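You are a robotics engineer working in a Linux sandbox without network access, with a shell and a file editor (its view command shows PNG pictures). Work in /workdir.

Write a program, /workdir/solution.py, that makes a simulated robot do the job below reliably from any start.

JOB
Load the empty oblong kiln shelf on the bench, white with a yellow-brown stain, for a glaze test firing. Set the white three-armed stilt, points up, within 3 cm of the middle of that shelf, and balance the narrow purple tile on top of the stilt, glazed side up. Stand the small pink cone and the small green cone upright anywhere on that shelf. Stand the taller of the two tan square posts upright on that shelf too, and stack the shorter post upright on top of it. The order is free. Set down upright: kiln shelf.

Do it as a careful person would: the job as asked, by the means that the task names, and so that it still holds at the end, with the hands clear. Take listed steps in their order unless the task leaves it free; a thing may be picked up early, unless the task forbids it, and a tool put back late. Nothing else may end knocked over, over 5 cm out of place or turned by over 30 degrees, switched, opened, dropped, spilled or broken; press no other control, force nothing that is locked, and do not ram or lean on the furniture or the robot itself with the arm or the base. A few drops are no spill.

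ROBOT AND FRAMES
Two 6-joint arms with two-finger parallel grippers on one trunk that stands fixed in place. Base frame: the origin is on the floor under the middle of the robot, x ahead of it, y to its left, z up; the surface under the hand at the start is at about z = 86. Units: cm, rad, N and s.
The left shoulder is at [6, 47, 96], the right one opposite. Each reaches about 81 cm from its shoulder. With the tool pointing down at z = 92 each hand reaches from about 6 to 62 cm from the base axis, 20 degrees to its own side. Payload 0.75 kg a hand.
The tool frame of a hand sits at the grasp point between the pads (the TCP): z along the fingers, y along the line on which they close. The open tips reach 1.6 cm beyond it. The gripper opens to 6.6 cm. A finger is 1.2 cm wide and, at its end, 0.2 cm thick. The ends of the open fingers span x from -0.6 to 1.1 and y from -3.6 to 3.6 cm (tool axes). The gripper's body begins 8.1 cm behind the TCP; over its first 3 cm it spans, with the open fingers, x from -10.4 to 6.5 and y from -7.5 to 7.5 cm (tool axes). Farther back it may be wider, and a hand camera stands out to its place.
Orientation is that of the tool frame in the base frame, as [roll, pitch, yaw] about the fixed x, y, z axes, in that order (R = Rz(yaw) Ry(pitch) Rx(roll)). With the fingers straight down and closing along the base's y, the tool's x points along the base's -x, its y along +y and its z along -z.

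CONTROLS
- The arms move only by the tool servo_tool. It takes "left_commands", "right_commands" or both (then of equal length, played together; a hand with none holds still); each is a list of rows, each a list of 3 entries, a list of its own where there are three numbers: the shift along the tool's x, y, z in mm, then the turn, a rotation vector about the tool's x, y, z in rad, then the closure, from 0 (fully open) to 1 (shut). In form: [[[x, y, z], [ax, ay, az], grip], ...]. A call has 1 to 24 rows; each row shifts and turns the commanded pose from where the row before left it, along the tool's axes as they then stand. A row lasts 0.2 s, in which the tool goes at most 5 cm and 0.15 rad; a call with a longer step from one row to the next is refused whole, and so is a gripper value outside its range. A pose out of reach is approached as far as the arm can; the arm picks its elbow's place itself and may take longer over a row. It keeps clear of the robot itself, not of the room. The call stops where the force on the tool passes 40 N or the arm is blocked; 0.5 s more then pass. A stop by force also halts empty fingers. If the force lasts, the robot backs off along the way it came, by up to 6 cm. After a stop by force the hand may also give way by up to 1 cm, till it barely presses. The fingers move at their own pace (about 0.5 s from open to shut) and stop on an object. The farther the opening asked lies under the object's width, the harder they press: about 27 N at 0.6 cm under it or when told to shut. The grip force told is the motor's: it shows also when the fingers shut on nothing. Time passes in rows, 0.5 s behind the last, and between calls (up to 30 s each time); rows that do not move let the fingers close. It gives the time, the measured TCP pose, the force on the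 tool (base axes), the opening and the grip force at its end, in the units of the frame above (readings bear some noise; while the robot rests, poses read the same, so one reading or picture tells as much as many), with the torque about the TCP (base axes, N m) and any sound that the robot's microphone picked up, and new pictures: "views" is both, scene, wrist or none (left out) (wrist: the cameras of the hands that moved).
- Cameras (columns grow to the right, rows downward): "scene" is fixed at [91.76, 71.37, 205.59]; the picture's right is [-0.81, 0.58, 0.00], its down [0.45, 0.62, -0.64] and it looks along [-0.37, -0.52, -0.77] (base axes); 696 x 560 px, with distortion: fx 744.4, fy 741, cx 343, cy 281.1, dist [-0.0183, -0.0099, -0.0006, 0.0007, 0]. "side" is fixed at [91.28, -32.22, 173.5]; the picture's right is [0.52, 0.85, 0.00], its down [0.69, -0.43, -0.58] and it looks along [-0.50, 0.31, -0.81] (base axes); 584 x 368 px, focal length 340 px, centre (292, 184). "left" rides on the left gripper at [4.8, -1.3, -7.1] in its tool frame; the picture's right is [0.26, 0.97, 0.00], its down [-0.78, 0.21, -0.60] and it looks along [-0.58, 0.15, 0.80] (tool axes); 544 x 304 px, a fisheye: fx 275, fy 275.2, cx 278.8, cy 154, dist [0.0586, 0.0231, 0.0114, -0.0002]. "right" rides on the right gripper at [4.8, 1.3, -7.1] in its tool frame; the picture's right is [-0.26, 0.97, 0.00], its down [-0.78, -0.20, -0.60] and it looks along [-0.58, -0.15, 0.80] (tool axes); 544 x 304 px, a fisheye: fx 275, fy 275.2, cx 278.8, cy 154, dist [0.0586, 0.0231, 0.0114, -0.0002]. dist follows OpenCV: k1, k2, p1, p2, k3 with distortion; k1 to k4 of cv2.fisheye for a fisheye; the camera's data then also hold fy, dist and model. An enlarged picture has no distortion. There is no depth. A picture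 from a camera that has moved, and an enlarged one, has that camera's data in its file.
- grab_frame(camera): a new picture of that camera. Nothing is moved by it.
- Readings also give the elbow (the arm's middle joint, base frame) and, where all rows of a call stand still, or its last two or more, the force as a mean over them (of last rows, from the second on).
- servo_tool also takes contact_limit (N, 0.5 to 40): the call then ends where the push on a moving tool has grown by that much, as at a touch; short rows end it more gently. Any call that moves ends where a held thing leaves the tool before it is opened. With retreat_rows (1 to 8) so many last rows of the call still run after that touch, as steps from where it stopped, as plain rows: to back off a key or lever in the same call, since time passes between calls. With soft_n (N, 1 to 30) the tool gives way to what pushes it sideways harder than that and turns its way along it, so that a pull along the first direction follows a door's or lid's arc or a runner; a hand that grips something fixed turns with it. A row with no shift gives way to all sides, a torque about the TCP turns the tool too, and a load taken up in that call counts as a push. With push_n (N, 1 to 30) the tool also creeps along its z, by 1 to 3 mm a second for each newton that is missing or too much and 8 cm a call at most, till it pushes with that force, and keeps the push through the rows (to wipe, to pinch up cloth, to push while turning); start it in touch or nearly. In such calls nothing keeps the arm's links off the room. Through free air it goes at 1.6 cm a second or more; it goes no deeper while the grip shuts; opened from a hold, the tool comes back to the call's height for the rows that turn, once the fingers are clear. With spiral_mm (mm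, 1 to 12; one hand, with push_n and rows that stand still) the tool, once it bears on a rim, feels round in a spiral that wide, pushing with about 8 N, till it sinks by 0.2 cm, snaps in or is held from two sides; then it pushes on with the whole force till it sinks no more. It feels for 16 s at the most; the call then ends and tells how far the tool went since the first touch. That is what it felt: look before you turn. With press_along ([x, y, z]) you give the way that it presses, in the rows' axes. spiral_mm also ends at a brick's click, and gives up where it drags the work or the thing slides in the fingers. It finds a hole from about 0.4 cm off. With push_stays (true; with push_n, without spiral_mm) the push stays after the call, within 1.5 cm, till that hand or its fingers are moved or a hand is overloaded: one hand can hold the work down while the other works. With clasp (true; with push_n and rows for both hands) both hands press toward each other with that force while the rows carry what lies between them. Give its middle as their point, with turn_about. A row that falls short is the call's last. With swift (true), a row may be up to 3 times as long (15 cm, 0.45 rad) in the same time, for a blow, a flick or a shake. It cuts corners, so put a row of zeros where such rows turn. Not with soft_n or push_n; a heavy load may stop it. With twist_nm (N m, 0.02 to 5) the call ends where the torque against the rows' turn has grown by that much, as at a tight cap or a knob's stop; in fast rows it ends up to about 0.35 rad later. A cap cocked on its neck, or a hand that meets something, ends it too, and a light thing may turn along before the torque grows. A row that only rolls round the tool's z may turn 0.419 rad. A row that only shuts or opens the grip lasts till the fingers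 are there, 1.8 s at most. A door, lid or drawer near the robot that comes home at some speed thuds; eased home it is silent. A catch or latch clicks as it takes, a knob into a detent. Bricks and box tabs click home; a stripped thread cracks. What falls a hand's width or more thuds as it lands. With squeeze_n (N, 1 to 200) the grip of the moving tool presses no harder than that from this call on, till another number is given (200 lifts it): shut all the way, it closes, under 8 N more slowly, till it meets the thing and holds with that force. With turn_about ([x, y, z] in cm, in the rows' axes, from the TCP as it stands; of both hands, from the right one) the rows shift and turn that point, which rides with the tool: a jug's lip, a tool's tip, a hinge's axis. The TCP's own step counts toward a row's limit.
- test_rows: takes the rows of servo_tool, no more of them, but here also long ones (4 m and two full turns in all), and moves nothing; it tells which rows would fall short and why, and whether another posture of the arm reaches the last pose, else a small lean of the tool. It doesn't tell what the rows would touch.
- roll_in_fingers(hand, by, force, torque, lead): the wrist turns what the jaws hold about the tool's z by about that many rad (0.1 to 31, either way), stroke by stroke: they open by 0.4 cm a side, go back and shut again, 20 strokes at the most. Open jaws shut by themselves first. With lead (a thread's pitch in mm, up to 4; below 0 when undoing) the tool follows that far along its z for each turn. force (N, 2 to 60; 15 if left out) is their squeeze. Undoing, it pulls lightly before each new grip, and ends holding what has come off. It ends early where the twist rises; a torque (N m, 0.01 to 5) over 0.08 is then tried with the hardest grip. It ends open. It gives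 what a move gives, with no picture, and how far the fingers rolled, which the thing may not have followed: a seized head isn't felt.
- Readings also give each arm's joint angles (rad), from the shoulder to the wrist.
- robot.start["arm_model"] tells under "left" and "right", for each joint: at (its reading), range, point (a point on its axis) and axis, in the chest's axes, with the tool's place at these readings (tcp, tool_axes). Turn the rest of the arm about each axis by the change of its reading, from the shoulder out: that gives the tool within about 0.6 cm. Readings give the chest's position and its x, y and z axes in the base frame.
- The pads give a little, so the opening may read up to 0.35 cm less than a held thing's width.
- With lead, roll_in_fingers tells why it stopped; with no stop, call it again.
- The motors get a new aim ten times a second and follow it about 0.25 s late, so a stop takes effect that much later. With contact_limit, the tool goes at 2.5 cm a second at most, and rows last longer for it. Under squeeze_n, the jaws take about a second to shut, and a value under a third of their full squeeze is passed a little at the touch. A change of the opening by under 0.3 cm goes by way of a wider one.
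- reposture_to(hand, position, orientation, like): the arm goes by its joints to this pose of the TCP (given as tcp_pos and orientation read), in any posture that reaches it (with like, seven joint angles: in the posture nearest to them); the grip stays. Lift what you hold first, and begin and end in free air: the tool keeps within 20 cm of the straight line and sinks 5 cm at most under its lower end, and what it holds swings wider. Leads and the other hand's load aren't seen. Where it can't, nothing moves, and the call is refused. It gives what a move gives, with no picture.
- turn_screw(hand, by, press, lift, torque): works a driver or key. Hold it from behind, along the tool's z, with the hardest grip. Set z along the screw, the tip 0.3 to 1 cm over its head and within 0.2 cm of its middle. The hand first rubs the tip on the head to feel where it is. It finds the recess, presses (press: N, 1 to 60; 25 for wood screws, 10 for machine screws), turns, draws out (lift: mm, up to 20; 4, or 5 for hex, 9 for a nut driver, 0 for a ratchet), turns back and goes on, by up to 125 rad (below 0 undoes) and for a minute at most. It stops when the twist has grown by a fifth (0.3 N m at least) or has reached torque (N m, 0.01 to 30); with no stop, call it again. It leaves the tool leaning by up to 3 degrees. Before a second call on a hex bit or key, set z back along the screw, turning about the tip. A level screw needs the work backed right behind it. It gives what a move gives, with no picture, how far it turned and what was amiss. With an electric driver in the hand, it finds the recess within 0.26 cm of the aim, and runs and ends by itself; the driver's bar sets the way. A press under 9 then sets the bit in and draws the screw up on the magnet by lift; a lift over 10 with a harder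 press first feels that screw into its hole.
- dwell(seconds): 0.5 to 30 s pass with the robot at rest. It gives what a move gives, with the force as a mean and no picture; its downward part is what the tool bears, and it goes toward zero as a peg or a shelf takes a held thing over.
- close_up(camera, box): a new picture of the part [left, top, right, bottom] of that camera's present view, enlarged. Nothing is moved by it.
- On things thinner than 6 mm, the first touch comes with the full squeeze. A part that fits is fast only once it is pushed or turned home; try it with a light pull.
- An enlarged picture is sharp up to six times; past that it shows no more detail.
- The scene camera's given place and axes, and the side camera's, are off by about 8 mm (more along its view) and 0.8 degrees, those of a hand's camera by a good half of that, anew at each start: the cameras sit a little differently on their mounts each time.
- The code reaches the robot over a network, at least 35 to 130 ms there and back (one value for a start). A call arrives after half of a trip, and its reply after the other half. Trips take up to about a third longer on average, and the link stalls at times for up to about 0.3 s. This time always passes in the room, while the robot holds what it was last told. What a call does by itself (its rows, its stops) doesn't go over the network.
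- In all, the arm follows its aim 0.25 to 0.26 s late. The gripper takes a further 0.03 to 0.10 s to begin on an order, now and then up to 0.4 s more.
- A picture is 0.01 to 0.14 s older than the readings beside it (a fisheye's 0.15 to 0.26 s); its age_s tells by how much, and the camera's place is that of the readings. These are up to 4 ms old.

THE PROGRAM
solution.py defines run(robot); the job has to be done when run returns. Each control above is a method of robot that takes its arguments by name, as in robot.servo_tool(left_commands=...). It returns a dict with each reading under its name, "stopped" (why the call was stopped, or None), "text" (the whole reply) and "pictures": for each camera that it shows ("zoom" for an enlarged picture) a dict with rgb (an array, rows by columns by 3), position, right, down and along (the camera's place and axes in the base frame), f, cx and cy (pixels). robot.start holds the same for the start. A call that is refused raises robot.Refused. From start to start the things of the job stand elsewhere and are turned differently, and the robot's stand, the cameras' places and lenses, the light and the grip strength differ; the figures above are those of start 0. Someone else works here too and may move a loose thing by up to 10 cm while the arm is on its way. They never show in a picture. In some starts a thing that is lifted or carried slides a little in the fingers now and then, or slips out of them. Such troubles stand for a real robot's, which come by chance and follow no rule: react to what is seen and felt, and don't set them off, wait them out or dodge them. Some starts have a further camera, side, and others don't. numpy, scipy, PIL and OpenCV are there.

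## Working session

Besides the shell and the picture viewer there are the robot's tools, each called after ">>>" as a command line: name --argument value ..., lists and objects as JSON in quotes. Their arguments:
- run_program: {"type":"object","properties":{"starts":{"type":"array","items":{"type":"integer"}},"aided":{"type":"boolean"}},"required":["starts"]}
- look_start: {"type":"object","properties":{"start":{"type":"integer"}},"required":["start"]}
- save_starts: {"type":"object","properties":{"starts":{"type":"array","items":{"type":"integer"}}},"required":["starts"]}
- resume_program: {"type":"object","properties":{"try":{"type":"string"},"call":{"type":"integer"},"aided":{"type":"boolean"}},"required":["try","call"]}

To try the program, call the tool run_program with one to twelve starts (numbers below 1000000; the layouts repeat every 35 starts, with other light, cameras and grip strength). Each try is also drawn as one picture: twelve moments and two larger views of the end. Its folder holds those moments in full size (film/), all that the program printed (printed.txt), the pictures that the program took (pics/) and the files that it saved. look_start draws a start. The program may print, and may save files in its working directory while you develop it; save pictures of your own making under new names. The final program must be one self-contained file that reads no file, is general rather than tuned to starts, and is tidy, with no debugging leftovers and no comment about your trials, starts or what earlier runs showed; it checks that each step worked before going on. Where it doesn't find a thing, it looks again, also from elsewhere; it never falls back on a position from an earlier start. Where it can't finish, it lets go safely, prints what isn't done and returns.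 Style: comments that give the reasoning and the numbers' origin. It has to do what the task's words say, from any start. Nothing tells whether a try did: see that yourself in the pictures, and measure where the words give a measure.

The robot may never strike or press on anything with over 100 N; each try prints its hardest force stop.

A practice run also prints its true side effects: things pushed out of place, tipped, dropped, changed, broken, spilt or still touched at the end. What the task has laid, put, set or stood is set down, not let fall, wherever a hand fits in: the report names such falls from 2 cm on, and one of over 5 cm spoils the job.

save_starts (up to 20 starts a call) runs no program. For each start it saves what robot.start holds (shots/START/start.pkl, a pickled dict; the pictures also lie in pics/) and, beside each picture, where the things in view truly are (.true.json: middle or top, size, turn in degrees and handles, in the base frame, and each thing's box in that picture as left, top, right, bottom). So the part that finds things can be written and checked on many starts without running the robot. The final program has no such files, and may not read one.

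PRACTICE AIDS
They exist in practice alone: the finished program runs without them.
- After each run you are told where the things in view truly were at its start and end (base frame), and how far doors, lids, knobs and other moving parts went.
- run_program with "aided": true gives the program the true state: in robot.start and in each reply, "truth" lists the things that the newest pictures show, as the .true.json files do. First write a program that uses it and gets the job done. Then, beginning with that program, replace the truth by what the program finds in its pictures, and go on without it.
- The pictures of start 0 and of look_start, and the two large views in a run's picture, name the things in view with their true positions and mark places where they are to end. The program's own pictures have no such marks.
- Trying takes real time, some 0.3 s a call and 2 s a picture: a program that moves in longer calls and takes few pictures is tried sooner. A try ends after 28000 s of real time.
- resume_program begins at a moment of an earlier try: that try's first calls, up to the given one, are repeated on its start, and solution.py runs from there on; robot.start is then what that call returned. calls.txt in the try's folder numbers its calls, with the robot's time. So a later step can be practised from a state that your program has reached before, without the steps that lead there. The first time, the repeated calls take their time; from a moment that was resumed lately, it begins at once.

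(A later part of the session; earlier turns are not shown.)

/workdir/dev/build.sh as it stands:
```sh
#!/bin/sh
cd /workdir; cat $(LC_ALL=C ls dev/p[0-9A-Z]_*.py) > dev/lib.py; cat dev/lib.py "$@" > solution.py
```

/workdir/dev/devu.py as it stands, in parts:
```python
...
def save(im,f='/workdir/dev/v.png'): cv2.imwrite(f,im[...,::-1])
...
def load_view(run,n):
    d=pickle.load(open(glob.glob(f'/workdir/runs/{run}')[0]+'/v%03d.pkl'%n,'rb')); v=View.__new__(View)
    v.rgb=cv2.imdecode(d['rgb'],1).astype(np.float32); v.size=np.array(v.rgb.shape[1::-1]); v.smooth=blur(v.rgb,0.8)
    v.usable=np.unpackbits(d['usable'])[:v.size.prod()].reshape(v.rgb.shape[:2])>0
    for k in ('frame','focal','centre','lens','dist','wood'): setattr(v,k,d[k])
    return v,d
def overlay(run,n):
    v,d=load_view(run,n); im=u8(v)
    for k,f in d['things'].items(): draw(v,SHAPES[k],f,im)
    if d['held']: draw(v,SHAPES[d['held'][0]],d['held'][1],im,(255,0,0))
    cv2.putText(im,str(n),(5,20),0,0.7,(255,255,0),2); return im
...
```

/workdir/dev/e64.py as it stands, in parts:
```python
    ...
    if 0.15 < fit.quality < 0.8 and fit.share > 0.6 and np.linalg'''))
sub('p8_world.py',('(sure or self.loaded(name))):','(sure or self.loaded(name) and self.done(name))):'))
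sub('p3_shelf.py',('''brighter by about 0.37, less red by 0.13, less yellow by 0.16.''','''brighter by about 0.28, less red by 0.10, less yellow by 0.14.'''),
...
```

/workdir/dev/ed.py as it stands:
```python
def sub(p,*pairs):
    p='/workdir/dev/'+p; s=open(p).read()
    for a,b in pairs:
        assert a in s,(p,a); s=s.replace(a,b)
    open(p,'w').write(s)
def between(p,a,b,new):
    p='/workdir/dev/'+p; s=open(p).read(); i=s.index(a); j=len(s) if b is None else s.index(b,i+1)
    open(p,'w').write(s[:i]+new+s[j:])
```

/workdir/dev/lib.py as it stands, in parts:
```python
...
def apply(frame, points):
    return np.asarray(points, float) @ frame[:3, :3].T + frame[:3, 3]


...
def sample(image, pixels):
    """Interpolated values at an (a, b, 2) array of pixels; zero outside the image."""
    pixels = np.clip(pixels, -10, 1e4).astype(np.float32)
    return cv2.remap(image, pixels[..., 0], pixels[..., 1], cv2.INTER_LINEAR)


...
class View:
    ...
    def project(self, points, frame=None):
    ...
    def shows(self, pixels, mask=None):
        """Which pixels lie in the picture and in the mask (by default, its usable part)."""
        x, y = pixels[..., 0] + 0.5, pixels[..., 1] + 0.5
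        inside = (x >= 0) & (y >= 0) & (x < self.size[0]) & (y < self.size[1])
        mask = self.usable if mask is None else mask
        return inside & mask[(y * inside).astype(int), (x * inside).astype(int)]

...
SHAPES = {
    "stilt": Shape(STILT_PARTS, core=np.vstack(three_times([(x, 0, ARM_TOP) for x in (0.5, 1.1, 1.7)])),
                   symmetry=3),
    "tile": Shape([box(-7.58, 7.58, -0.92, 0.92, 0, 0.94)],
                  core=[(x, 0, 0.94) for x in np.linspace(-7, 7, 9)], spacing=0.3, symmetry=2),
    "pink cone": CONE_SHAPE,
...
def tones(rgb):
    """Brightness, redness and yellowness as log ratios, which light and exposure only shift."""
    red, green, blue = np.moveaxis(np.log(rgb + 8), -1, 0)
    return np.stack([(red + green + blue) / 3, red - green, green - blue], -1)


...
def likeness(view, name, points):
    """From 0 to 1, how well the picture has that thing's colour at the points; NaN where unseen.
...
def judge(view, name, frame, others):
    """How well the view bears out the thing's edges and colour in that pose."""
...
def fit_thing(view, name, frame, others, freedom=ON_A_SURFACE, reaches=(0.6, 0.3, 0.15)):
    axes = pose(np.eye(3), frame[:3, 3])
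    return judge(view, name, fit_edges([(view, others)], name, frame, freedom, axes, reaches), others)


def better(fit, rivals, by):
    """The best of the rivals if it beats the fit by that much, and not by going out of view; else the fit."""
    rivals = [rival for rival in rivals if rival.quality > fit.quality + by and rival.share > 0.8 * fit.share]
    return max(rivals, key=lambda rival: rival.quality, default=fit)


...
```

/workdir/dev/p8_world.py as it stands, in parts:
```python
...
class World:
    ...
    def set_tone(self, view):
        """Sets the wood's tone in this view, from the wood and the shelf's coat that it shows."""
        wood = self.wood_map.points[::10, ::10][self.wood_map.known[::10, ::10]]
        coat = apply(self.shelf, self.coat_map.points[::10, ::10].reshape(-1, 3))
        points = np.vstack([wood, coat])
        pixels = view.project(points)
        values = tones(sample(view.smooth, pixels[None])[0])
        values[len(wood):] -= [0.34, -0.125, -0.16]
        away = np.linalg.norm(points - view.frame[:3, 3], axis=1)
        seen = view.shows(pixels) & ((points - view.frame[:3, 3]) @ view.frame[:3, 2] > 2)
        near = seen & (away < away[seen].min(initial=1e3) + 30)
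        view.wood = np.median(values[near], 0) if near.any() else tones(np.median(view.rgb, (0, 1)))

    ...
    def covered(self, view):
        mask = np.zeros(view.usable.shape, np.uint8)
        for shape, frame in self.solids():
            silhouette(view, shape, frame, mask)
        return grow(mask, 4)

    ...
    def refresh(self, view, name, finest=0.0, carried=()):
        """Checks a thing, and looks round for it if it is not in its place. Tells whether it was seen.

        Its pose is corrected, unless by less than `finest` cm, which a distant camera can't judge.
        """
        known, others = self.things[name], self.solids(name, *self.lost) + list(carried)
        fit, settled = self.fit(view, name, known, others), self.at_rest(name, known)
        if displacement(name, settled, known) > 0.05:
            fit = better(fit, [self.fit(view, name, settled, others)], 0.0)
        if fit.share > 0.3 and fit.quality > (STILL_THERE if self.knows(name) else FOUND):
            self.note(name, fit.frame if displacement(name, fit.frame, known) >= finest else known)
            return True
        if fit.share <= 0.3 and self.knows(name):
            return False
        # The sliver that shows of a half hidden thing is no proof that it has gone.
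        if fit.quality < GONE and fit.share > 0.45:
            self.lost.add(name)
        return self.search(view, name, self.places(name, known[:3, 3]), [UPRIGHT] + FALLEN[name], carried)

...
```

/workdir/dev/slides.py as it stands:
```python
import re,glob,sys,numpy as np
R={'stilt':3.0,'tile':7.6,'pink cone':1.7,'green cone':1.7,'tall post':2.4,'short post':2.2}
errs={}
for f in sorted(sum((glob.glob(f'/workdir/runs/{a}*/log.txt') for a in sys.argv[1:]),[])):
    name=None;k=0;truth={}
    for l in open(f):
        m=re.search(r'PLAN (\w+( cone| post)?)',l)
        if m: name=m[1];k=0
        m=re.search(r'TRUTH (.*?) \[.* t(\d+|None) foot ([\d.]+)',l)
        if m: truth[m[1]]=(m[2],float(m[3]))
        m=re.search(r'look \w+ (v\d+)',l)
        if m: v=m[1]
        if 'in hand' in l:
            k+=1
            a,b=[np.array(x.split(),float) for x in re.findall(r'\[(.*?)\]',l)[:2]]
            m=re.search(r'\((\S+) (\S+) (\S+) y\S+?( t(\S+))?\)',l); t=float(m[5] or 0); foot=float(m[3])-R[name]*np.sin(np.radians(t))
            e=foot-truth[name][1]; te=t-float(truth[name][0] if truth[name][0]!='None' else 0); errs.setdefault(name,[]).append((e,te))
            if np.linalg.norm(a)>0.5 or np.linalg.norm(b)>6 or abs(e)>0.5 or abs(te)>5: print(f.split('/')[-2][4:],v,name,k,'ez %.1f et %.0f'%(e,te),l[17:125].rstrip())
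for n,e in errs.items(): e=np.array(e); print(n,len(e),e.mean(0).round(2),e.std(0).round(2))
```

>>> run_program --starts '[2554,2739,2961,2998,3035,3072,3109,3146,3183,3220,3257,3294]' --aided true

```text
start 2554: the program ran to its end; ended at 559 s after 285 calls; force stops 0; side effects: none; picture: runs/026_start2554/film.png
truly, at the start (base frame, cm): kiln stilt middle [31.6, 7.0, 87.2], turned -109.0 degrees; half kiln shelf top [52.6, 7.4, 88.2], turned 87.0 degrees; liner tile middle [30.2, -6.1, 86.5], turned -110.0 degrees; firing cone middle [25.2, -24.0, 87.1], turned 66.0 degrees; guard cone middle [35.5, -24.8, 87.1], turned 121.0 degrees; kiln post middle [28.5, 19.0, 91.1], turned -124.0 degrees; short kiln post middle [29.1, 41.9, 88.5], turned -103.0 degrees; firing cone tip middle [25.3, -23.9, 89.5], turned to 0.0 degrees (shut 0.0, open 95.0); guard cone tip middle [35.5, -24.8, 89.5], turned to 0.0 degrees (shut 0.0, open 95.0); half kiln shelf middle [52.6, 7.4, 87.1], turned 87.0 degrees
truly, at the end (base frame, cm): kiln stilt middle [53.2, 7.7, 89.4], turned 30.0 degrees; half kiln shelf top [52.6, 7.4, 88.2], turned 87.0 degrees; liner tile middle [53.2, 7.5, 89.9], turned -62.0 degrees; firing cone middle [44.6, -11.4, 89.3], turned 44.0 degrees; guard cone middle [58.7, -12.1, 89.3], turned 30.0 degrees; kiln post middle [46.6, 26.9, 93.3], turned -120.0 degrees; short kiln post middle [46.6, 26.9, 100.9], turned -121.0 degrees
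truly, parts that move: firing cone tip turns from 0 (shut) to 95 (open) degrees: 0 at the start, 0 to 0 on the way, 0 at the end; guard cone tip turns from 0 (shut) to 95 (open) degrees: 0 at the start, 0 to 0 on the way, 0 at the end
The shelf is loaded.
sim 558 real 1107 cpu 165 calls 285 pics 97

start 2739: the program ran to its end; ended at 724 s after 372 calls; force stops 0; side effects: none; picture: runs/026_start2739/film.png
truly, at the start (base frame, cm): kiln stilt middle [37.1, -12.3, 87.2], turned -5.0 degrees; half kiln shelf top [74.0, -15.9, 88.2], turned 64.0 degrees; liner tile middle [33.4, -29.3, 86.5], turned -23.0 degrees; firing cone middle [28.5, -18.6, 87.1], turned -53.0 degrees; guard cone middle [29.9, -43.9, 87.1], turned 8.0 degrees; kiln post middle [36.6, -0.1, 91.1], turned -47.0 degrees; short kiln post middle [35.4, 13.3, 88.5], turned 43.0 degrees; firing cone tip middle [28.5, -18.7, 89.5], turned to 0.0 degrees (shut 0.0, open 95.0); guard cone tip middle [30.0, -43.8, 89.5], turned to 0.0 degrees (shut 0.0, open 95.0); kitchen scale tare button middle [54.4, 59.5, 87.9], slid to -0.0 (shut 0.0, open 0.2); square tile middle [57.0, 47.0, 86.5], turned -96.0 degrees
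truly, at the end (base frame, cm): kiln stilt middle [73.1, -15.5, 89.4], turned 105.0 degrees; half kiln shelf top [74.0, -15.9, 88.2], turned 64.0 degrees; liner tile middle [73.2, -15.5, 89.9], turned -164.0 degrees; firing cone middle [59.3, -30.1, 89.3], turned -75.0 degrees; guard cone middle [71.9, -36.3, 89.3], turned -77.0 degrees; kiln post middle [67.9, -28.6, 93.3], turned -150.0 degrees; short kiln post middle [68.2, -28.5, 100.9], turned 30.0 degrees; kitchen scale tare button middle [54.4, 59.5, 87.9], slid to -0.0 (shut 0.0, open 0.2)
truly, parts that move: firing cone tip turns from 0 (shut) to 95 (open) degrees: 0 at the start, 0 to 0 on the way, 0 at the end; guard cone tip turns from 0 (shut) to 95 (open) degrees: 0 at the start, 0 to 0 on the way, 0 at the end; kitchen scale tare button slides from 0 (shut) to 2 (open) mm: -0 at the start, -0 to -0 on the way, -0 at the end; second kiln isolator lever turns from -40 (shut) to 40 (open) degrees: 40 at the start, 40 to 40 on the way, 40 at the end
Looking again, as the tall post is not where it was.
Looking again, as the tall post is not where it was.
The shelf is loaded.
sim 724 real 1341 cpu 203 calls 372 pics 115

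start 2961: the program ran to its end; ended at 574 s after 295 calls; force stops 0; side effects: none; picture: runs/026_start2961/film.png
truly, at the start (base frame, cm): kiln stilt middle [35.3, 26.0, 87.2], turned 128.0 degrees; half kiln shelf top [63.8, 21.6, 88.2], turned 74.0 degrees; liner tile middle [31.8, 8.7, 86.5], turned 133.0 degrees; firing cone middle [24.6, -9.1, 87.1], turned 26.0 degrees; guard cone middle [46.9, -17.2, 87.1], turned 28.0 degrees; kiln post middle [29.2, 37.8, 91.1], turned -20.0 degrees; short kiln post middle [36.2, 47.7, 88.5], turned -85.0 degrees; half kiln shelf middle [63.8, 21.6, 87.1], turned 74.0 degrees; guard cone tip middle [47.0, -17.1, 89.5], turned to 0.0 degrees (shut 0.0, open 95.0)
truly, at the end (base frame, cm): kiln stilt middle [64.6, 21.7, 89.4], turned 15.0 degrees; half kiln shelf top [63.8, 21.6, 88.2], turned 74.0 degrees; liner tile middle [63.9, 21.1, 89.9], turned 166.0 degrees; firing cone middle [55.1, 3.9, 89.3], turned 59.0 degrees; guard cone middle [49.8, 3.9, 89.3], turned 134.0 degrees; kiln post middle [59.8, 39.1, 93.3], turned -15.0 degrees; short kiln post middle [59.7, 39.1, 100.9], turned -105.0 degrees
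truly, parts that move: guard cone tip turns from 0 (shut) to 95 (open) degrees: 0 at the start, 0 to 0 on the way, 0 at the end; kitchen scale tare button slides from 0 (shut) to 2 (open) mm: -0 at the start, -0 to -0 on the way, -0 at the end; firing cone tip turns from 0 (shut) to 95 (open) degrees: 0 at the start, 0 to 0 on the way, 0 at the end
Looking again, as the pink cone is not where it was.
The shelf is loaded.
sim 573 real 1080 cpu 151 calls 295 pics 95

start 2998: the program ran to its end; ended at 516 s after 276 calls; force stops 0; side effects: none; picture: runs/026_start2998/film.png
truly, at the start (base frame, cm): kiln stilt middle [39.8, -6.4, 87.2], turned -97.0 degrees; half kiln shelf top [63.7, -13.8, 88.2], turned 87.0 degrees; liner tile middle [35.6, -14.0, 86.5], turned 171.0 degrees; firing cone middle [25.6, -42.4, 87.1], turned -137.0 degrees; guard cone middle [39.8, -49.6, 87.1], turned 180.0 degrees; kiln post middle [31.2, 3.3, 91.1], turned -80.0 degrees; short kiln post middle [40.2, 19.0, 88.5], turned -156.0 degrees; firing cone tip middle [25.5, -42.5, 89.5], turned to 0.0 degrees (shut 0.0, open 95.0); guard cone tip middle [39.7, -49.6, 89.5], turned to 0.0 degrees (shut 0.0, open 95.0); square tile middle [57.0, 57.0, 86.5], turned -96.0 degrees; kitchen scale tare button middle [54.4, 69.5, 87.9], slid to -0.0 (shut 0.0, open 0.2)
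truly, at the end (base frame, cm): kiln stilt middle [63.2, -14.0, 89.4], turned -165.0 degrees; half kiln shelf top [63.7, -13.8, 88.2], turned 87.0 degrees; liner tile middle [64.3, -14.2, 89.9], turned -136.0 degrees; firing cone middle [55.6, -32.6, 89.3], turned -165.0 degrees; guard cone middle [69.7, -33.4, 89.3], turned 90.0 degrees; kiln post middle [56.1, 7.6, 93.3], turned -45.0 degrees; short kiln post middle [56.2, 7.6, 100.9], turned 135.0 degrees; kitchen scale tare button middle [54.4, 69.5, 87.9], slid to -0.0 (shut 0.0, open 0.2)
truly, parts that move: firing cone tip turns from 0 (shut) to 95 (open) degrees: 0 at the start, 0 to 0 on the way, 0 at the end; guard cone tip turns from 0 (shut) to 95 (open) degrees: 0 at the start, 0 to 0 on the way, 0 at the end; kitchen scale tare button slides from 0 (shut) to 2 (open) mm: -0 at the start, -0 to -0 on the way, -0 at the end
The shelf is loaded.
sim 516 real 1019 cpu 143 calls 276 pics 89

start 3035: the program ran to its end; ended at 578 s after 295 calls; force stops 0; side effects: none; picture: runs/026_start3035/film.png
truly, at the start (base frame, cm): kiln stilt middle [32.0, -6.4, 87.2], turned 128.0 degrees; half kiln shelf top [63.4, -22.2, 88.2], turned 74.0 degrees; liner tile middle [31.2, -18.9, 86.5], turned 29.0 degrees; firing cone middle [34.4, -29.5, 87.1], turned 93.0 degrees; guard cone middle [25.9, -39.4, 87.1], turned 77.0 degrees; kiln post middle [43.4, 14.7, 91.1], turned 158.0 degrees; short kiln post middle [25.7, 19.2, 88.5], turned 38.0 degrees; firing cone tip middle [34.4, -29.4, 89.5], turned to 0.0 degrees (shut 0.0, open 95.0); guard cone tip middle [25.9, -39.3, 89.5], turned to 0.0 degrees (shut 0.0, open 95.0); half kiln shelf middle [63.4, -22.2, 87.1],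 turned 74.0 degrees
truly, at the end (base frame, cm): kiln stilt middle [63.3, -21.7, 89.4], turned 103.0 degrees; half kiln shelf top [63.4, -22.2, 88.2], turned 74.0 degrees; liner tile middle [63.1, -21.8, 89.9], turned 13.0 degrees; firing cone middle [51.8, -37.0, 89.3], turned 13.0 degrees; guard cone middle [63.6, -40.5, 89.3], turned 14.0 degrees; kiln post middle [59.5, -4.7, 93.3], turned 120.0 degrees; short kiln post middle [59.7, -4.5, 100.9], turned 28.0 degrees
truly, parts that move: firing cone tip turns from 0 (shut) to 95 (open) degrees: 0 at the start, 0 to 0 on the way, 0 at the end; guard cone tip turns from 0 (shut) to 95 (open) degrees: 0 at the start, 0 to 0 on the way, 0 at the end; kitchen scale tare button slides from 0 (shut) to 2 (open) mm: -0 at the start, -0 to -0 on the way, -0 at the end
Looking again, as the pink cone is not where it was.
The shelf is loaded.
sim 578 real 1091 cpu 145 calls 295 pics 93

start 3072: the program ran to its end; ended at 559 s after 289 calls; force stops 0; side effects: none; picture: runs/026_start3072/film.png
truly, at the start (base frame, cm): kiln stilt middle [31.3, 2.1, 87.2], turned -99.0 degrees; half kiln shelf top [61.9, -11.9, 88.2], turned 67.0 degrees; liner tile middle [31.1, -15.9, 86.5], turned -82.0 degrees; firing cone middle [25.2, -12.9, 87.1], turned 50.0 degrees; guard cone middle [34.9, -39.0, 87.1], turned 55.0 degrees; kiln post middle [25.6, 13.4, 91.1], turned -71.0 degrees; short kiln post middle [34.6, 27.5, 88.5], turned 69.0 degrees; firing cone tip middle [25.3, -12.8, 89.5], turned to 0.0 degrees (shut 0.0, open 95.0); guard cone tip middle [34.9, -38.9, 89.5], turned to 0.0 degrees (shut 0.0, open 95.0); half kiln shelf middle [61.9, -11.9, 87.1], turned 67.0 degrees
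truly, at the end (base frame, cm): kiln stilt middle [60.7, -12.6, 89.4], turned -135.0 degrees; half kiln shelf top [61.9, -11.9, 88.2], turned 67.0 degrees; liner tile middle [61.2, -11.6, 89.9], turned -165.0 degrees; firing cone middle [48.7, -25.2, 89.3], turned 30.0 degrees; guard cone middle [59.3, -31.5, 89.3], turned 14.0 degrees; kiln post middle [62.1, 10.9, 93.3], turned -120.0 degrees; short kiln post middle [62.0, 10.9, 100.9], turned -30.0 degrees; kitchen scale tare button middle [54.4, 69.5, 87.9], slid to -0.0 (shut 0.0, open 0.2)
truly, parts that move: firing cone tip turns from 0 (shut) to 95 (open) degrees: 0 at the start, 0 to 0 on the way, 0 at the end; guard cone tip turns from 0 (shut) to 95 (open) degrees: 0 at the start, 0 to 0 on the way, 0 at the end; kitchen scale tare button slides from 0 (shut) to 2 (open) mm: -0 at the start, -0 to -0 on the way, -0 at the end
Looking again, as the green cone is not where it was.
The shelf is loaded.
sim 558 real 1044 cpu 140 calls 289 pics 93

start 3109: the program ran to its end; ended at 611 s after 332 calls; force stops 0; side effects: none; picture: runs/026_start3109/film.png
truly, at the start (base frame, cm): kiln stilt middle [29.2, 22.8, 87.2], turned 179.0 degrees; half kiln shelf top [70.6, 6.7, 88.2], turned 92.0 degrees; liner tile middle [38.8, -0.1, 86.5], turned -64.0 degrees; firing cone middle [30.0, -18.5, 87.1], turned 83.0 degrees; guard cone middle [40.9, -25.1, 87.1], turned 108.0 degrees; kiln post middle [49.8, 23.8, 91.1], turned 163.0 degrees; short kiln post middle [36.3, 39.4, 88.5], turned -17.0 degrees; firing cone tip middle [30.0, -18.4, 89.5], turned to 0.0 degrees (shut 0.0, open 95.0); guard cone tip middle [40.9, -25.0, 89.5], turned to 0.0 degrees (shut 0.0,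 open 95.0)
truly, at the end (base frame, cm): kiln stilt middle [69.4, 7.4, 89.4], turned 165.0 degrees; half kiln shelf top [70.6, 6.7, 88.2], turned 92.0 degrees; liner tile middle [70.3, 7.4, 89.9], turned -50.0 degrees; firing cone middle [62.9, -14.6, 89.3], turned 120.0 degrees; guard cone middle [62.5, -5.8, 89.3], turned -164.0 degrees; kiln post middle [62.7, 25.6, 93.3], turned 166.0 degrees; short kiln post middle [62.8, 25.5, 100.9], turned -102.0 degrees
truly, parts that move: firing cone tip turns from 0 (shut) to 95 (open) degrees: 0 at the start, 0 to 0 on the way, 0 at the end; guard cone tip turns from 0 (shut) to 95 (open) degrees: 0 at the start, 0 to 0 on the way, 0 at the end; kitchen scale tare button slides from 0 (shut) to 2 (open) mm: -0 at the start, -0 to -0 on the way, -0 at the end
The shelf is loaded.
sim 611 real 1174 cpu 161 calls 332 pics 107

start 3146: the program ran to its end; ended at 527 s after 286 calls; force stops 0; side effects: none; picture: runs/026_start3146/film.png
truly, at the start (base frame, cm): kiln stilt middle [34.8, 20.0, 87.2], turned 23.0 degrees; half kiln shelf top [65.5, 13.6, 88.2], turned -115.0 degrees; liner tile middle [34.5, 10.4, 86.5], turned 4.0 degrees; firing cone middle [36.2, 4.7, 87.1], turned 41.0 degrees; guard cone middle [34.8, -20.9, 87.1], turned -103.0 degrees; kiln post middle [28.5, 29.8, 91.1], turned 34.0 degrees; short kiln post middle [30.7, 47.5, 88.5], turned -97.0 degrees; firing cone tip middle [36.3, 4.8, 89.5], turned to 0.0 degrees (shut 0.0, open 95.0); guard cone tip middle [34.8, -21.0, 89.5], turned to 0.0 degrees (shut 0.0, open 95.0); half kiln shelf middle [65.5, 13.6, 87.1], turned -115.0 degrees
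truly, at the end (base frame, cm): kiln stilt middle [64.4, 14.3, 89.4], turned 134.0 degrees; half kiln shelf top [65.5, 13.6, 88.2], turned -115.0 degrees; liner tile middle [64.6, 13.3, 89.9], turned -16.0 degrees; firing cone middle [51.2, -0.8, 89.3], turned 44.0 degrees; guard cone middle [61.5, -7.5, 89.3], turned -136.0 degrees; kiln post middle [64.1, 31.5, 93.3], turned 74.0 degrees; short kiln post middle [64.4, 31.5, 100.9], turned 167.0 degrees
truly, parts that move: firing cone tip turns from 0 (shut) to 95 (open) degrees: 0 at the start, 0 to 0 on the way, 0 at the end; guard cone tip turns from 0 (shut) to 95 (open) degrees: 0 at the start, 0 to 0 on the way, 0 at the end
The shelf is loaded.
sim 527 real 994 cpu 138 calls 286 pics 94

start 3183: the program ran to its end; ended at 568 s after 286 calls; force stops 0; side effects: none; picture: runs/026_start3183/film.png
truly, at the start (base frame, cm): kiln stilt middle [32.4, 8.0, 87.2], turned -43.0 degrees; half kiln shelf top [59.6, 4.8, 88.2], turned -89.0 degrees; liner tile middle [40.8, -4.1, 86.5], turned 80.0 degrees; firing cone middle [30.3, -2.9, 87.1], turned 90.0 degrees; guard cone middle [34.2, -28.7, 87.1], turned 7.0 degrees; kiln post middle [41.8, 12.9, 91.1], turned 164.0 degrees; short kiln post middle [38.6, 37.7, 88.5], turned 35.0 degrees; firing cone tip middle [30.3, -2.8, 89.5], turned to 0.0 degrees (shut 0.0, open 95.0); guard cone tip middle [34.3, -28.6, 89.5], turned to 0.0 degrees (shut 0.0, open 95.0); half kiln shelf middle [59.6, 4.8, 87.1], turned -89.0 degrees
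truly, at the end (base frame, cm): kiln stilt middle [59.6, 4.2, 89.4], turned -105.0 degrees; half kiln shelf top [59.6, 4.8, 88.2], turned -89.0 degrees; liner tile middle [59.5, 5.2, 89.9], turned 45.0 degrees; firing cone middle [53.0, -12.7, 89.3], turned 31.0 degrees; guard cone middle [61.7, -16.1, 89.3], turned -45.0 degrees; kiln post middle [52.4, 22.1, 93.3], turned 150.0 degrees; short kiln post middle [52.4, 22.0, 100.9], turned -26.0 degrees
truly, parts that move: firing cone tip turns from 0 (shut) to 95 (open) degrees: 0 at the start, 0 to 0 on the way, 0 at the end; guard cone tip turns from 0 (shut) to 95 (open) degrees: 0 at the start, 0 to 0 on the way, 0 at the end; kitchen scale tare button slides from 0 (shut) to 2 (open) mm: -0 at the start, -0 to -0 on the way, -0 at the end
The shelf is loaded.
sim 568 real 1110 cpu 164 calls 286 pics 96

start 3220: the program ran to its end; ended at 673 s after 332 calls; force stops 0; side effects: none; picture: runs/026_start3220/film.png
truly, at the start (base frame, cm): kiln stilt middle [26.6, 17.0, 87.2], turned -104.0 degrees; half kiln shelf top [61.6, 11.2, 88.2], turned 107.0 degrees; liner tile middle [33.8, -0.8, 86.5], turned -39.0 degrees; firing cone middle [24.5, -21.2, 87.1], turned -86.0 degrees; guard cone middle [29.4, -21.8, 87.1], turned -25.0 degrees; kiln post middle [34.7, 14.9, 91.1], turned 2.0 degrees; short kiln post middle [38.9, 39.4, 88.5], turned -13.0 degrees; firing cone tip middle [24.5, -21.3, 89.5], turned to 0.0 degrees (shut 0.0, open 95.0); guard cone tip middle [29.5, -21.9, 89.5], turned to 0.0 degrees (shut 0.0, open 95.0); half kiln shelf middle [61.6, 11.2, 87.1], turned 107.0 degrees
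truly, at the end (base frame, cm): kiln stilt middle [61.5, 10.6, 89.4], turned -105.0 degrees; half kiln shelf top [61.6, 11.2, 88.2], turned 107.0 degrees; liner tile middle [61.6, 10.8, 89.9], turned -12.0 degrees; firing cone middle [59.4, -11.2, 89.3], turned -61.0 degrees; guard cone middle [56.8, -2.9, 89.3], turned 30.0 degrees; kiln post middle [50.0, 25.9, 93.3], turned 74.0 degrees; short kiln post middle [49.9, 25.9, 100.9], turned 77.0 degrees
truly, parts that move: firing cone tip turns from 0 (shut) to 95 (open) degrees: 0 at the start, 0 to 0 on the way, 0 at the end; guard cone tip turns from 0 (shut) to 95 (open) degrees: 0 at the start, 0 to 0 on the way, 0 at the end
Looking again, as the short post is not where it was.
Looking again, as the tall post is not where it was.
Looking again, as the tall post is not where it was.
The shelf is loaded.
sim 673 real 1311 cpu 226 calls 332 pics 108

start 3257: the program ran to its end; ended at 551 s after 285 calls; force stops 0; side effects: none; picture: runs/026_start3257/film.png
truly, at the start (base frame, cm): kiln stilt middle [28.7, -5.3, 87.2], turned 61.0 degrees; half kiln shelf top [67.6, -21.7, 88.2], turned 88.0 degrees; liner tile middle [39.4, -28.8, 86.5], turned -140.0 degrees; firing cone middle [28.0, -21.2, 87.1], turned -97.0 degrees; guard cone middle [32.7, -39.1, 87.1], turned 85.0 degrees; kiln post middle [33.8, 8.9, 91.1], turned -164.0 degrees; short kiln post middle [27.3, 9.6, 88.5], turned -85.0 degrees; guard cone tip middle [32.7, -39.0, 89.5], turned to 0.0 degrees (shut 0.0, open 95.0); firing cone tip middle [28.0, -21.3, 89.5], turned to 0.0 degrees (shut 0.0, open 95.0); half kiln shelf middle [67.6, -21.7, 87.1], turned 88.0 degrees
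truly, at the end (base frame, cm): kiln stilt middle [68.3, -21.9, 89.4], turned -15.0 degrees; half kiln shelf top [67.6, -21.7, 88.2], turned 88.0 degrees; liner tile middle [67.5, -21.1, 89.9], turned 14.0 degrees; firing cone middle [60.0, -38.8, 89.3], turned -165.0 degrees; guard cone middle [72.2, -42.7, 89.3], turned 16.0 degrees; kiln post middle [59.6, -5.7, 93.3], turned -150.0 degrees; short kiln post middle [59.9, -5.6, 100.9], turned -62.0 degrees
truly, parts that move: guard cone tip turns from 0 (shut) to 95 (open) degrees: 0 at the start, 0 to 0 on the way, 0 at the end; firing cone tip turns from 0 (shut) to 95 (open) degrees: 0 at the start, 0 to 0 on the way, 0 at the end; kitchen scale tare button slides from 0 (shut) to 2 (open) mm: -0 at the start, -0 to -0 on the way, -0 at the end; second kiln isolator lever turns from -40 (shut) to 40 (open) degrees: 40 at the start, 40 to 40 on the way, 40 at the end
The shelf is loaded.
sim 551 real 1036 cpu 146 calls 285 pics 88

start 3294: the program ran to its end; ended at 568 s after 292 calls; force stops 0; side effects: none; picture: runs/026_start3294/film.png
truly, at the start (base frame, cm): kiln stilt middle [31.7, 9.7, 87.2], turned -24.0 degrees; half kiln shelf top [57.0, 9.9, 88.2], turned -90.0 degrees; liner tile middle [38.9, 1.3, 86.5], turned -93.0 degrees; firing cone middle [34.2, 1.5, 87.1], turned 61.0 degrees; guard cone middle [38.6, -16.6, 87.1], turned -147.0 degrees; kiln post middle [39.5, 22.9, 91.1], turned 152.0 degrees; short kiln post middle [28.7, 39.5, 88.5], turned -33.0 degrees; firing cone tip middle [34.3, 1.5, 89.5], turned to 0.0 degrees (shut 0.0, open 95.0); guard cone tip middle [38.6, -16.6, 89.5], turned to 0.0 degrees (shut 0.0, open 95.0); half kiln shelf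 middle [57.0, 9.9, 87.1], turned -90.0 degrees
truly, at the end (base frame, cm): kiln stilt middle [56.6, 9.3, 89.4], turned -120.0 degrees; half kiln shelf top [57.0, 9.9, 88.2], turned -90.0 degrees; liner tile middle [56.7, 9.3, 89.9], turned -29.0 degrees; firing cone middle [50.0, -9.2, 89.3], turned 45.0 degrees; guard cone middle [62.3, -9.4, 89.3], turned -60.0 degrees; kiln post middle [50.0, 27.4, 93.3], turned 149.0 degrees; short kiln post middle [50.0, 27.4, 100.9], turned -32.0 degrees
truly, parts that move: firing cone tip turns from 0 (shut) to 95 (open) degrees: 0 at the start, 0 to 0 on the way, 0 at the end; guard cone tip turns from 0 (shut) to 95 (open) degrees: 0 at the start, 0 to 0 on the way, 0 at the end
Looking again, as the short post is not where it was.
The shelf is loaded.
sim 568 real 1136 cpu 181 calls 292 pics 99
```

```bash
cd /workdir; cp dev/p*.py keep/; for s in 2739 3220 3294; do echo == $s; grep -B7 TROUBLE runs/026_start$s/log.txt | grep -E 'TRUTH|check|TROUBLE|search|PLAN' | cut -c1-160; done
```

```text
== 2739
 484.0    check tall post True q0.98 s0.92 [ 0.04 -0.06  0.  ] [-0. -0. -1.] 
 490.9    search tall post False 0.8s
 490.9    check tall post False q0.00 s0.97 [0. 0. 0.] [0. 0. 0.] LOST
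 490.9 TROUBLE the tall post is not where it was c262
 519.3    check tall post True q0.98 s1.00 [0.01 0.   0.  ] [-0.   -0.    0.13] 
 527.3    search tall post False 0.9s
 527.3    check tall post False q0.00 s0.98 [0. 0. 0.] [0. 0. 0.] LOST
 527.3 TROUBLE the tall post is not where it was c277
== 3220
 476.4 PLAN short post 2.1 14s left (39.34 39.66 86.00 y77) -> (50.44 26.23 98.35 y74) lean 10 at [0.   0.   2.52] c245
 496.1       TRUTH short post [42.9 35.3 88.5] y-16.0 t0 foot 86.0
 496.8    search short post (43.32 35.61 86.00 y74) 0.4s
 496.8    check short post True q0.00 s1.00 [ 3.98 -4.05 -0.  ] [-0.   -0.   -3.29] 
 496.8 TROUBLE the short post is not where it was c249
 522.9    check tall post True q0.93 s0.31 [-0.23  0.12 -0.  ] [-0.    0.    0.04] 
 522.9    check short post True q0.99 s1.00 [-0.04  0.01  0.  ] [ 0.   -0.    0.46] 
 530.4    check tall post True q0.89 s0.33 [-2.67  1.46  0.  ] [ 0.    0.   -2.49] 
 530.4 TROUBLE the tall post is not where it was c261
 556.6    check tall post True q0.91 s0.31 [-0.3   0.14  0.  ] [-0.   -0.   -0.81] 
 556.6    check short post True q0.99 s1.00 [ 0.03 -0.01  0.  ] [0.   0.   0.45] 
 563.8    check tall post True q0.80 s0.39 [ 1.19 -0.53 -0.  ] [-0.   0.  -1.5] 
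 563.8 TROUBLE the tall post is not where it was c274
== 3294
 445.7 PLAN short post 2.4 15s left (26.68 38.39 86.00 y58) -> (48.09 26.26 98.35 y59) lean 10 at [0.   0.   2.52] c242
 466.5       TRUTH short post [29.6 33.4 88.5] y-32.0 t0 foot 86.0
 467.2       TRUTH short post [30.2 29.7 88.5] y-33.0 t0 foot 86.0
 467.2    search short post False 0.8s
 467.2    check short post False q0.00 s1.00 [0. 0. 0.] [0. 0. 0.] LOST
 467.2 TROUBLE the short post is not where it was c246
```

```bash
cd /workdir/dev; OMP_NUM_THREADS=1 timeout 300 python slides.py 026 | tail -30
```

```text
start3109 v066 green cone 1 ez -0.1 et 3  0.97/0.70 0.00/0.00 u 0.66/0.72 0.00/0.00 n4 [ 0.31 -0.04 -0.45] [-0.69  4.58 -0.19] gap 2.47 (40.04 -26.58
start3183 v025 tile 1 ez -0.5 et 4  0.97/0.39 0.99/0.91 u 0.90/0.40 0.57/0.88 n4 [ 0.03  0.05 -0.09] [-3.53 -0.15  2.44] gap 1.8 (40.37 -4.28 8
start3257 v022 tile 2 ez -0.8 et 5  1.00/0.45 0.87/0.17 u 0.94/0.42 0.93/0.17 n4 [-0.03 -0.04  0.03] [ 3.91 -3.    1.26] gap 1.81 (52.88 -31.94
stilt 52 [0.11 0.12] [0.07 1.01]
tile 68 [-0.04 -0.23] [0.17 1.33]
pink cone 50 [ 0.1  -0.28] [0.08 0.99]
green cone 50 [ 0.1  -0.07] [0.06 0.78]
tall post 37 [ 0.04 -0.11] [0.08 0.37]
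short post 56 [ 0.1  -0.22] [0.08 0.62]
```

```bash
cd /workdir; awk '$1>478 && $1<560' runs/026_start2739/log.txt | cut -c1-150 | head -60; echo; awk '$1>496 && $1<600' runs/026_start3220/log.txt | cut -c1-150 | grep -v 'move\|gap'
```

```text
 484.0   look right v072 c258 was off [ 0.12  0.15 -0.15] [-0.13 -0.03  0.02] deg sd 0.02 
 484.0    check tall post True q0.98 s0.92 [ 0.04 -0.06  0.  ] [-0. -0. -1.] 
 487.5   move right [35.29 -1.81 98.65] first [-0.05 -0.34  0.09] miss [-0.05 -0.34  0.09] 0.2 deg calls 1 lead [ 0.  0. -0. -0.  0.  0.]
 490.1   move right [36.39 -0.78 93.87] first [-0.11 -0.19  0.04] miss [-0.11 -0.19  0.04] 0.4 deg calls 1 lead [ 0.  0. -0. -0.  0.  0.]
 490.9   look right v073 c262 was off [-0.02  0.01 -0.01] [ 0.01 -0.01 -0.  ] deg sd 0.02 
 490.9    search tall post False 0.8s
 490.9    check tall post False q0.00 s0.97 [0. 0. 0.] [0. 0. 0.] LOST
 490.9 TROUBLE the tall post is not where it was c262
 497.5   move right [ 34.88  -2.1  100.85] first [-0.06 -0.2   0.29] miss [-0.06 -0.2   0.29] 0.2 deg calls 1 lead [ 0.  0. -0. -0.  0.  0.]
 507.0   scene v074 c267
 507.0   scene v075 c268 [36.79 -0.41 88.  ]
 507.0    check tall post True q1.00 s1.00 [0. 0. 0.] [0. 0. 0.] 
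 507.0 PLAN tall post 5.1 3s right (36.79 -0.41 86.00 y43) -> (67.45 -30.22 88.20 y15) lean 28 at [0.   0.   6.15] c268
 507.0   gap 6.6 -> 6.61 c268
 519.3   look right v076 c272 was off [-0.01 -0.01  0.01] [ 0.    0.01 -0.03] deg sd 0.02 
 519.3    check tall post True q0.98 s1.00 [0.01 0.   0.  ] [-0.   -0.    0.13] 
 519.3   move right [35.62 -1.52 98.65] first None miss [-0.17 -0.17 -0.02] 0.4 deg calls 0 lead [ 0.  0. -0. -0.  0.  0.]
 526.5   move right [36.48 -0.71 93.9 ] first [-0.17 -0.17  0.22] miss [-0.02  0.03  0.08] 0.1 deg calls 3 lead [-1. -9.  6.  5.  1. -4.]
 527.3   look right v077 c277 was off [ 0.04 -0.01 -0.01] [0.   0.01 0.01] deg sd 0.02 
 527.3    search tall post False 0.9s
 527.3    check tall post False q0.00 s0.98 [0. 0. 0.] [0. 0. 0.] LOST
 527.3 TROUBLE the tall post is not where it was c277
 533.8   move right [ 35.24  -1.94 100.86] first [-0.01 -0.04  0.26] miss [-0.01 -0.04  0.26] 0.2 deg calls 1 lead [-0. -5.  3.  2.  1. -2.]
 543.3   scene v078 c282
 543.3   scene v079 c283 [36.8  -0.41 88.  ]
 543.3    check tall post True q0.99 s1.00 [0. 0. 0.] [0. 0. 0.] 
 543.3 PLAN tall post 5.5 3s right (36.80 -0.41 86.00 y43) -> (68.22 -28.65 88.20 y-75) lean 35 at [0.   0.   6.15] c283
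 543.3   gap 6.6 -> 6.61 c283
 558.5   look right v080 c288 was off [0.01 0.01 0.05] [-0.16 -0.15 -0.03] deg sd 0.02 
 558.5    check tall post True q0.97 s0.93 [-0.01  0.03  0.  ] [ 0.   -0.    0.68] 
 558.5   move right [38.21 -1.86 98.65] first None miss [-0.16 -0.18  0.22] 1.1 deg calls 0 lead [-0. -1.  0.  0.  0. -0.]

 496.1       TRUTH short post [42.9 35.3 88.5] y-16.0 t0 foot 86.0
 496.8   look left v073 c249 was off [ 0.08 -0.01  0.04] [ 0.06 -0.02  0.04] deg sd 0.02 
 496.8    search short post (43.32 35.61 86.00 y74) 0.4s
 496.8    check short post True q0.00 s1.00 [ 3.98 -4.05 -0.  ] [-0.   -0.   -3.29] 
 496.8 TROUBLE the short post is not where it was c249
 508.3   scene v074 c253
 508.3 PLAN short post 2.0 9s left (43.32 35.61 86.00 y74) -> (50.44 26.23 98.35 y74) lean 10 at [0.   0.   2.52] c253
 522.9   look left v075 c256 was off [-0.03  0.02 -0.03] [-0.12  0.02 -0.04] deg sd 0.02 
 522.9    check tall post True q0.93 s0.31 [-0.23  0.12 -0.  ] [-0.    0.    0.04] 
 522.9    check short post True q0.99 s1.00 [-0.04  0.01  0.  ] [ 0.   -0.    0.46] 
 530.4   look left v076 c261 was off [-0.02  0.   -0.03] [0.05 0.03 0.  ] deg sd 0.01 
 530.4    check tall post True q0.89 s0.33 [-2.67  1.46  0.  ] [ 0.    0.   -2.49] 
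 530.4 TROUBLE the tall post is not where it was c261
 541.9   scene v077 c265
 541.9   scene v078 c266 [47.53 27.81 90.2 ]
 541.9    search tall post (50.47 26.22 88.20 y75) 0.4s
 541.9    check tall post True q0.30 s1.00 [ 2.94 -1.6  -0.  ] [0.   0.   3.31] 
 541.9 PLAN short post 2.2 8s left (43.28 35.62 86.00 y74) -> (50.47 26.22 98.35 y75) lean 20 at [0.   0.   2.51] c266
 556.6   look left v079 c269 was off [ 0.05 -0.01  0.02] [-0.03 -0.02 -0.04] deg sd 0.02 
 556.6    check tall post True q0.91 s0.31 [-0.3   0.14  0.  ] [-0.   -0.   -0.81] 
 556.6    check short post True q0.99 s1.00 [ 0.03 -0.01  0.  ] [0.   0.   0.45] 
 563.8   look left v080 c274 was off [-0.01  0.01  0.02] [-0.02 -0.05  0.02] deg sd 0.01 
 563.8    check tall post True q0.80 s0.39 [ 1.19 -0.53 -0.  ] [-0.   0.  -1.5] 
 563.8 TROUBLE the tall post is not where it was c274
 575.0   scene v081 c278
 575.0   scene v082 c279 [51.36 25.83 90.2 ]
 575.0    search tall post (50.47 26.22 88.20 y75) 0.4s
 575.0    check tall post True q0.29 s1.00 [-0.89  0.39 -0.  ] [ 0.   -0.    2.26] 
 575.0 PLAN short post 2.2 7s left (43.31 35.62 86.00 y75) -> (50.47 26.22 98.35 y165) lean 10 at [0.   0.   2.52] c279
 592.9   look left v083 c283 was off [-0.01  0.19 -0.  ] [ 0.08 -0.08  0.01] deg sd 0.01 
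 592.9    check tall post True q0.87 s0.30 [-0.22 -0.05  0.  ] [ 0.   -0.   12.29] 
 592.9    check short post True q0.99 s1.00 [-0.04 -0.    0.  ] [ 0.   -0.   -0.13] 
 599.0   look left v084 c287 was off [-0.   -0.03 -0.02] [0.02 0.06 0.  ] deg sd 0.02 
 599.0    check short post True q1.00 s1.00 [-0.01 -0.01 -0.  ] [ 0.   -0.    0.02] 
```

```bash
cd /workdir/dev; OMP_NUM_THREADS=1 python - <<'E'
from devu import *
ims=[]
for run,n in (('026_start2739',73),('026_start2739',77),('026_start3220',76),('026_start3220',80)):
    v,d=load_view(run,n); k=d['things']['tall post']; others=[(SHAPES[a],f) for a,f in d['things'].items() if a!='tall post']
    core=apply(k,SHAPES['tall post'].core); px=v.project(core)
    print(run,n,judge(v,'tall post',k,others)[1:],fit_thing(v,'tall post',k,others)[1:],v.wood,likeness(v,'tall post',core))
    print((tones(sample(v.smooth,px[None])[0])-v.wood)[v.shows(px)].T)
    ims.append(overlay(run,n))
save(np.hstack(ims))
E
```

```text
026_start2739 73 (0.0, 0.9626865671641791) (0.0, 0.9701492537313433) [4.77 0.1  0.5 ] [0. 0. 0. 0. 0. 0. 0. 0. 0. 0. 0. 0.]
[[-0.06 -0.03 -0.05  0.   -0.01 -0.08 -0.04 -0.01  0.05  0.2   0.06  0.01]
 [ 0.01 -0.    0.02  0.01 -0.    0.    0.01 -0.   -0.03 -0.05 -0.01  0.01]
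 [ 0.05  0.04  0.05  0.03  0.03  0.05  0.04  0.02 -0.03 -0.07 -0.01 -0.01]]
026_start2739 77 (0.0, 0.9776119402985075) (0.0, 0.9776119402985075) [4.79 0.1  0.44] [0.07 0.   0.02 0.   0.07 0.22 0.14 0.05 0.   0.   0.   0.  ]
[[-0.03 -0.03 -0.05  0.   -0.06 -0.06 -0.06 -0.05  0.14  0.1  -0.07 -0.16]
 [ 0.    0.    0.01  0.01  0.   -0.    0.   -0.   -0.03 -0.03  0.    0.03]
 [ 0.1   0.09  0.1   0.09  0.1   0.11  0.11  0.1   0.01  0.04  0.08  0.08]]
026_start3220 76 (0.8447561642513427, 0.31851851851851853) (0.8903930790756818, 0.32592592592592595) [4.84 0.16 0.21] [nan nan nan nan nan nan nan nan  1. nan nan nan]
[[ 0.09]
 [-0.05]
 [ 0.28]]
026_start3220 80 (0.99846946031689, 0.3333333333333333) (0.7968807175789403, 0.3851851851851852) [4.8  0.16 0.21] [nan nan nan nan nan nan nan nan  1. nan nan nan]
[[-0.18]
 [-0.02]
 [ 0.34]]
```

View /workdir/dev/v.png

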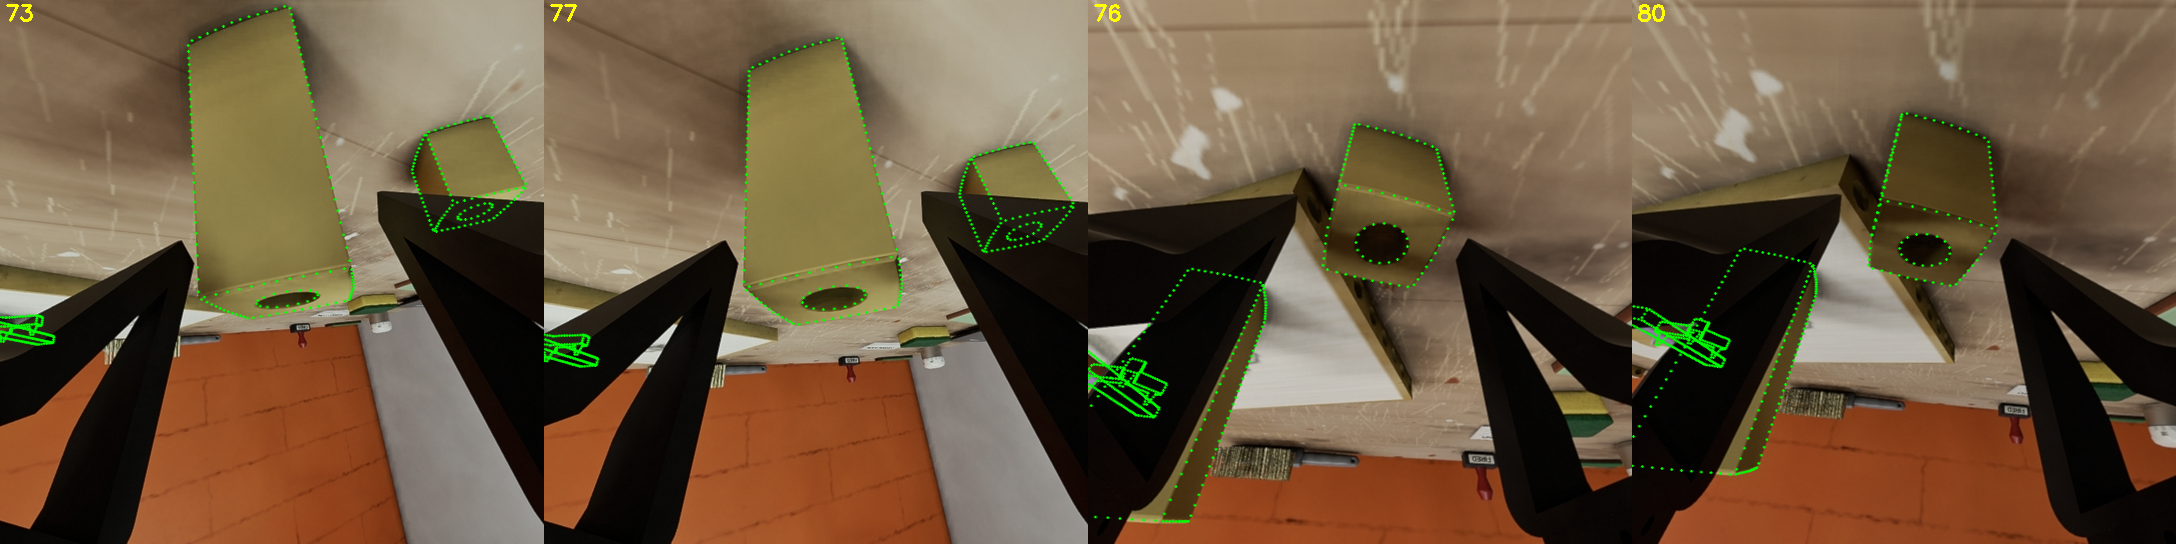

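```bash
cd /workdir/dev; cat > e65.py <<'E'
from ed import *
sub('p8_world.py',('''        seen = view.shows(pixels) & ((points - view.frame[:3, 3]) @ view.frame[:3, 2] > 2)
        near = seen''','''        seen = view.shows(pixels, view.usable & ~self.covered(view))
        seen &= (points - view.frame[:3, 3]) @ view.frame[:3, 2] > 2
        near = seen'''),
('''            fit = better(fit, [self.fit(view, name, settled, others)], 0.0)
        if fit.share > 0.3 and''','''            fit = better(fit, [self.fit(view, name, settled, others)], 0.0)
        # Where most of it is hidden, a fit can drift; then only a clear gain counts.
        if fit.share < 0.5:
            fit = better(judge(view, name, known, others), [fit], 0.15)
        if fit.share > 0.3 and'''))
E
python e65.py; sh build.sh dev/dbg.py; cd ..; for f in runs/0[12]*/log.txt; do n=$(grep -c 'TRUTH shelf' $f); [ $n -gt 1 ] && echo $f $n $(grep 'TRUTH shelf' $f | sed -n '1p;$p' | cut -c1-70); done; grep -h TROUBLE runs/0{14,15,18,23,25,26}*/log.txt | sed 's/^ *[0-9.]* //; s/ c[0-9]*$//' | sort | uniq -c | sort -rn
```

```text
runs/021_start1148/log.txt 3 0.0 TRUTH shelf [ 63.7 -22.6 87.1] y-92.0 t0 foot 86.0 235.8 TRUTH shelf [ 72.3 -22.8 87.1] y-104.0 t0 foot 86.0
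runs/021_start1222/log.txt 3 0.0 TRUTH shelf [64.9 16.6 87.1] y69.0 t0 foot 86.0 264.2 TRUTH shelf [73.8 15.9 87.1] y83.0 t0 foot 86.0
     10 TROUBLE the stilt is not where it was
      8 TROUBLE the short post is not where it was
      7 TROUBLE the tile is not where it was
      6 TROUBLE the tall post is not where it was
      6 TROUBLE the pink cone is not where it was
      4 TROUBLE the green cone is not where it was
      2 TROUBLE stopped in row 1 (left hand): the force on the tool passed its limit at 40 N (the readings are from after the stop); the commanded pose is now the measured one
      1 TROUBLE the tile has slipped out
      1 TROUBLE the tall post has shifted in the fingers
      1 TROUBLE the short post has slipped out
      1 TROUBLE the left hand's camera can't tell where it is
      1 TROUBLE the green cone lies otherwise than it seemed
      1 TROUBLE the green cone has slipped out
      1 TROUBLE stopped in row 15 (right hand): the held thing left the tool; the commanded pose is now the measured one
      1 TROUBLE stopped in row 13 (left hand): the held thing left the tool; the commanded pose is now the measured one
      1 TROUBLE stopped in row 10 (left hand): the held thing left the tool; the commanded pose is now the measured one
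```

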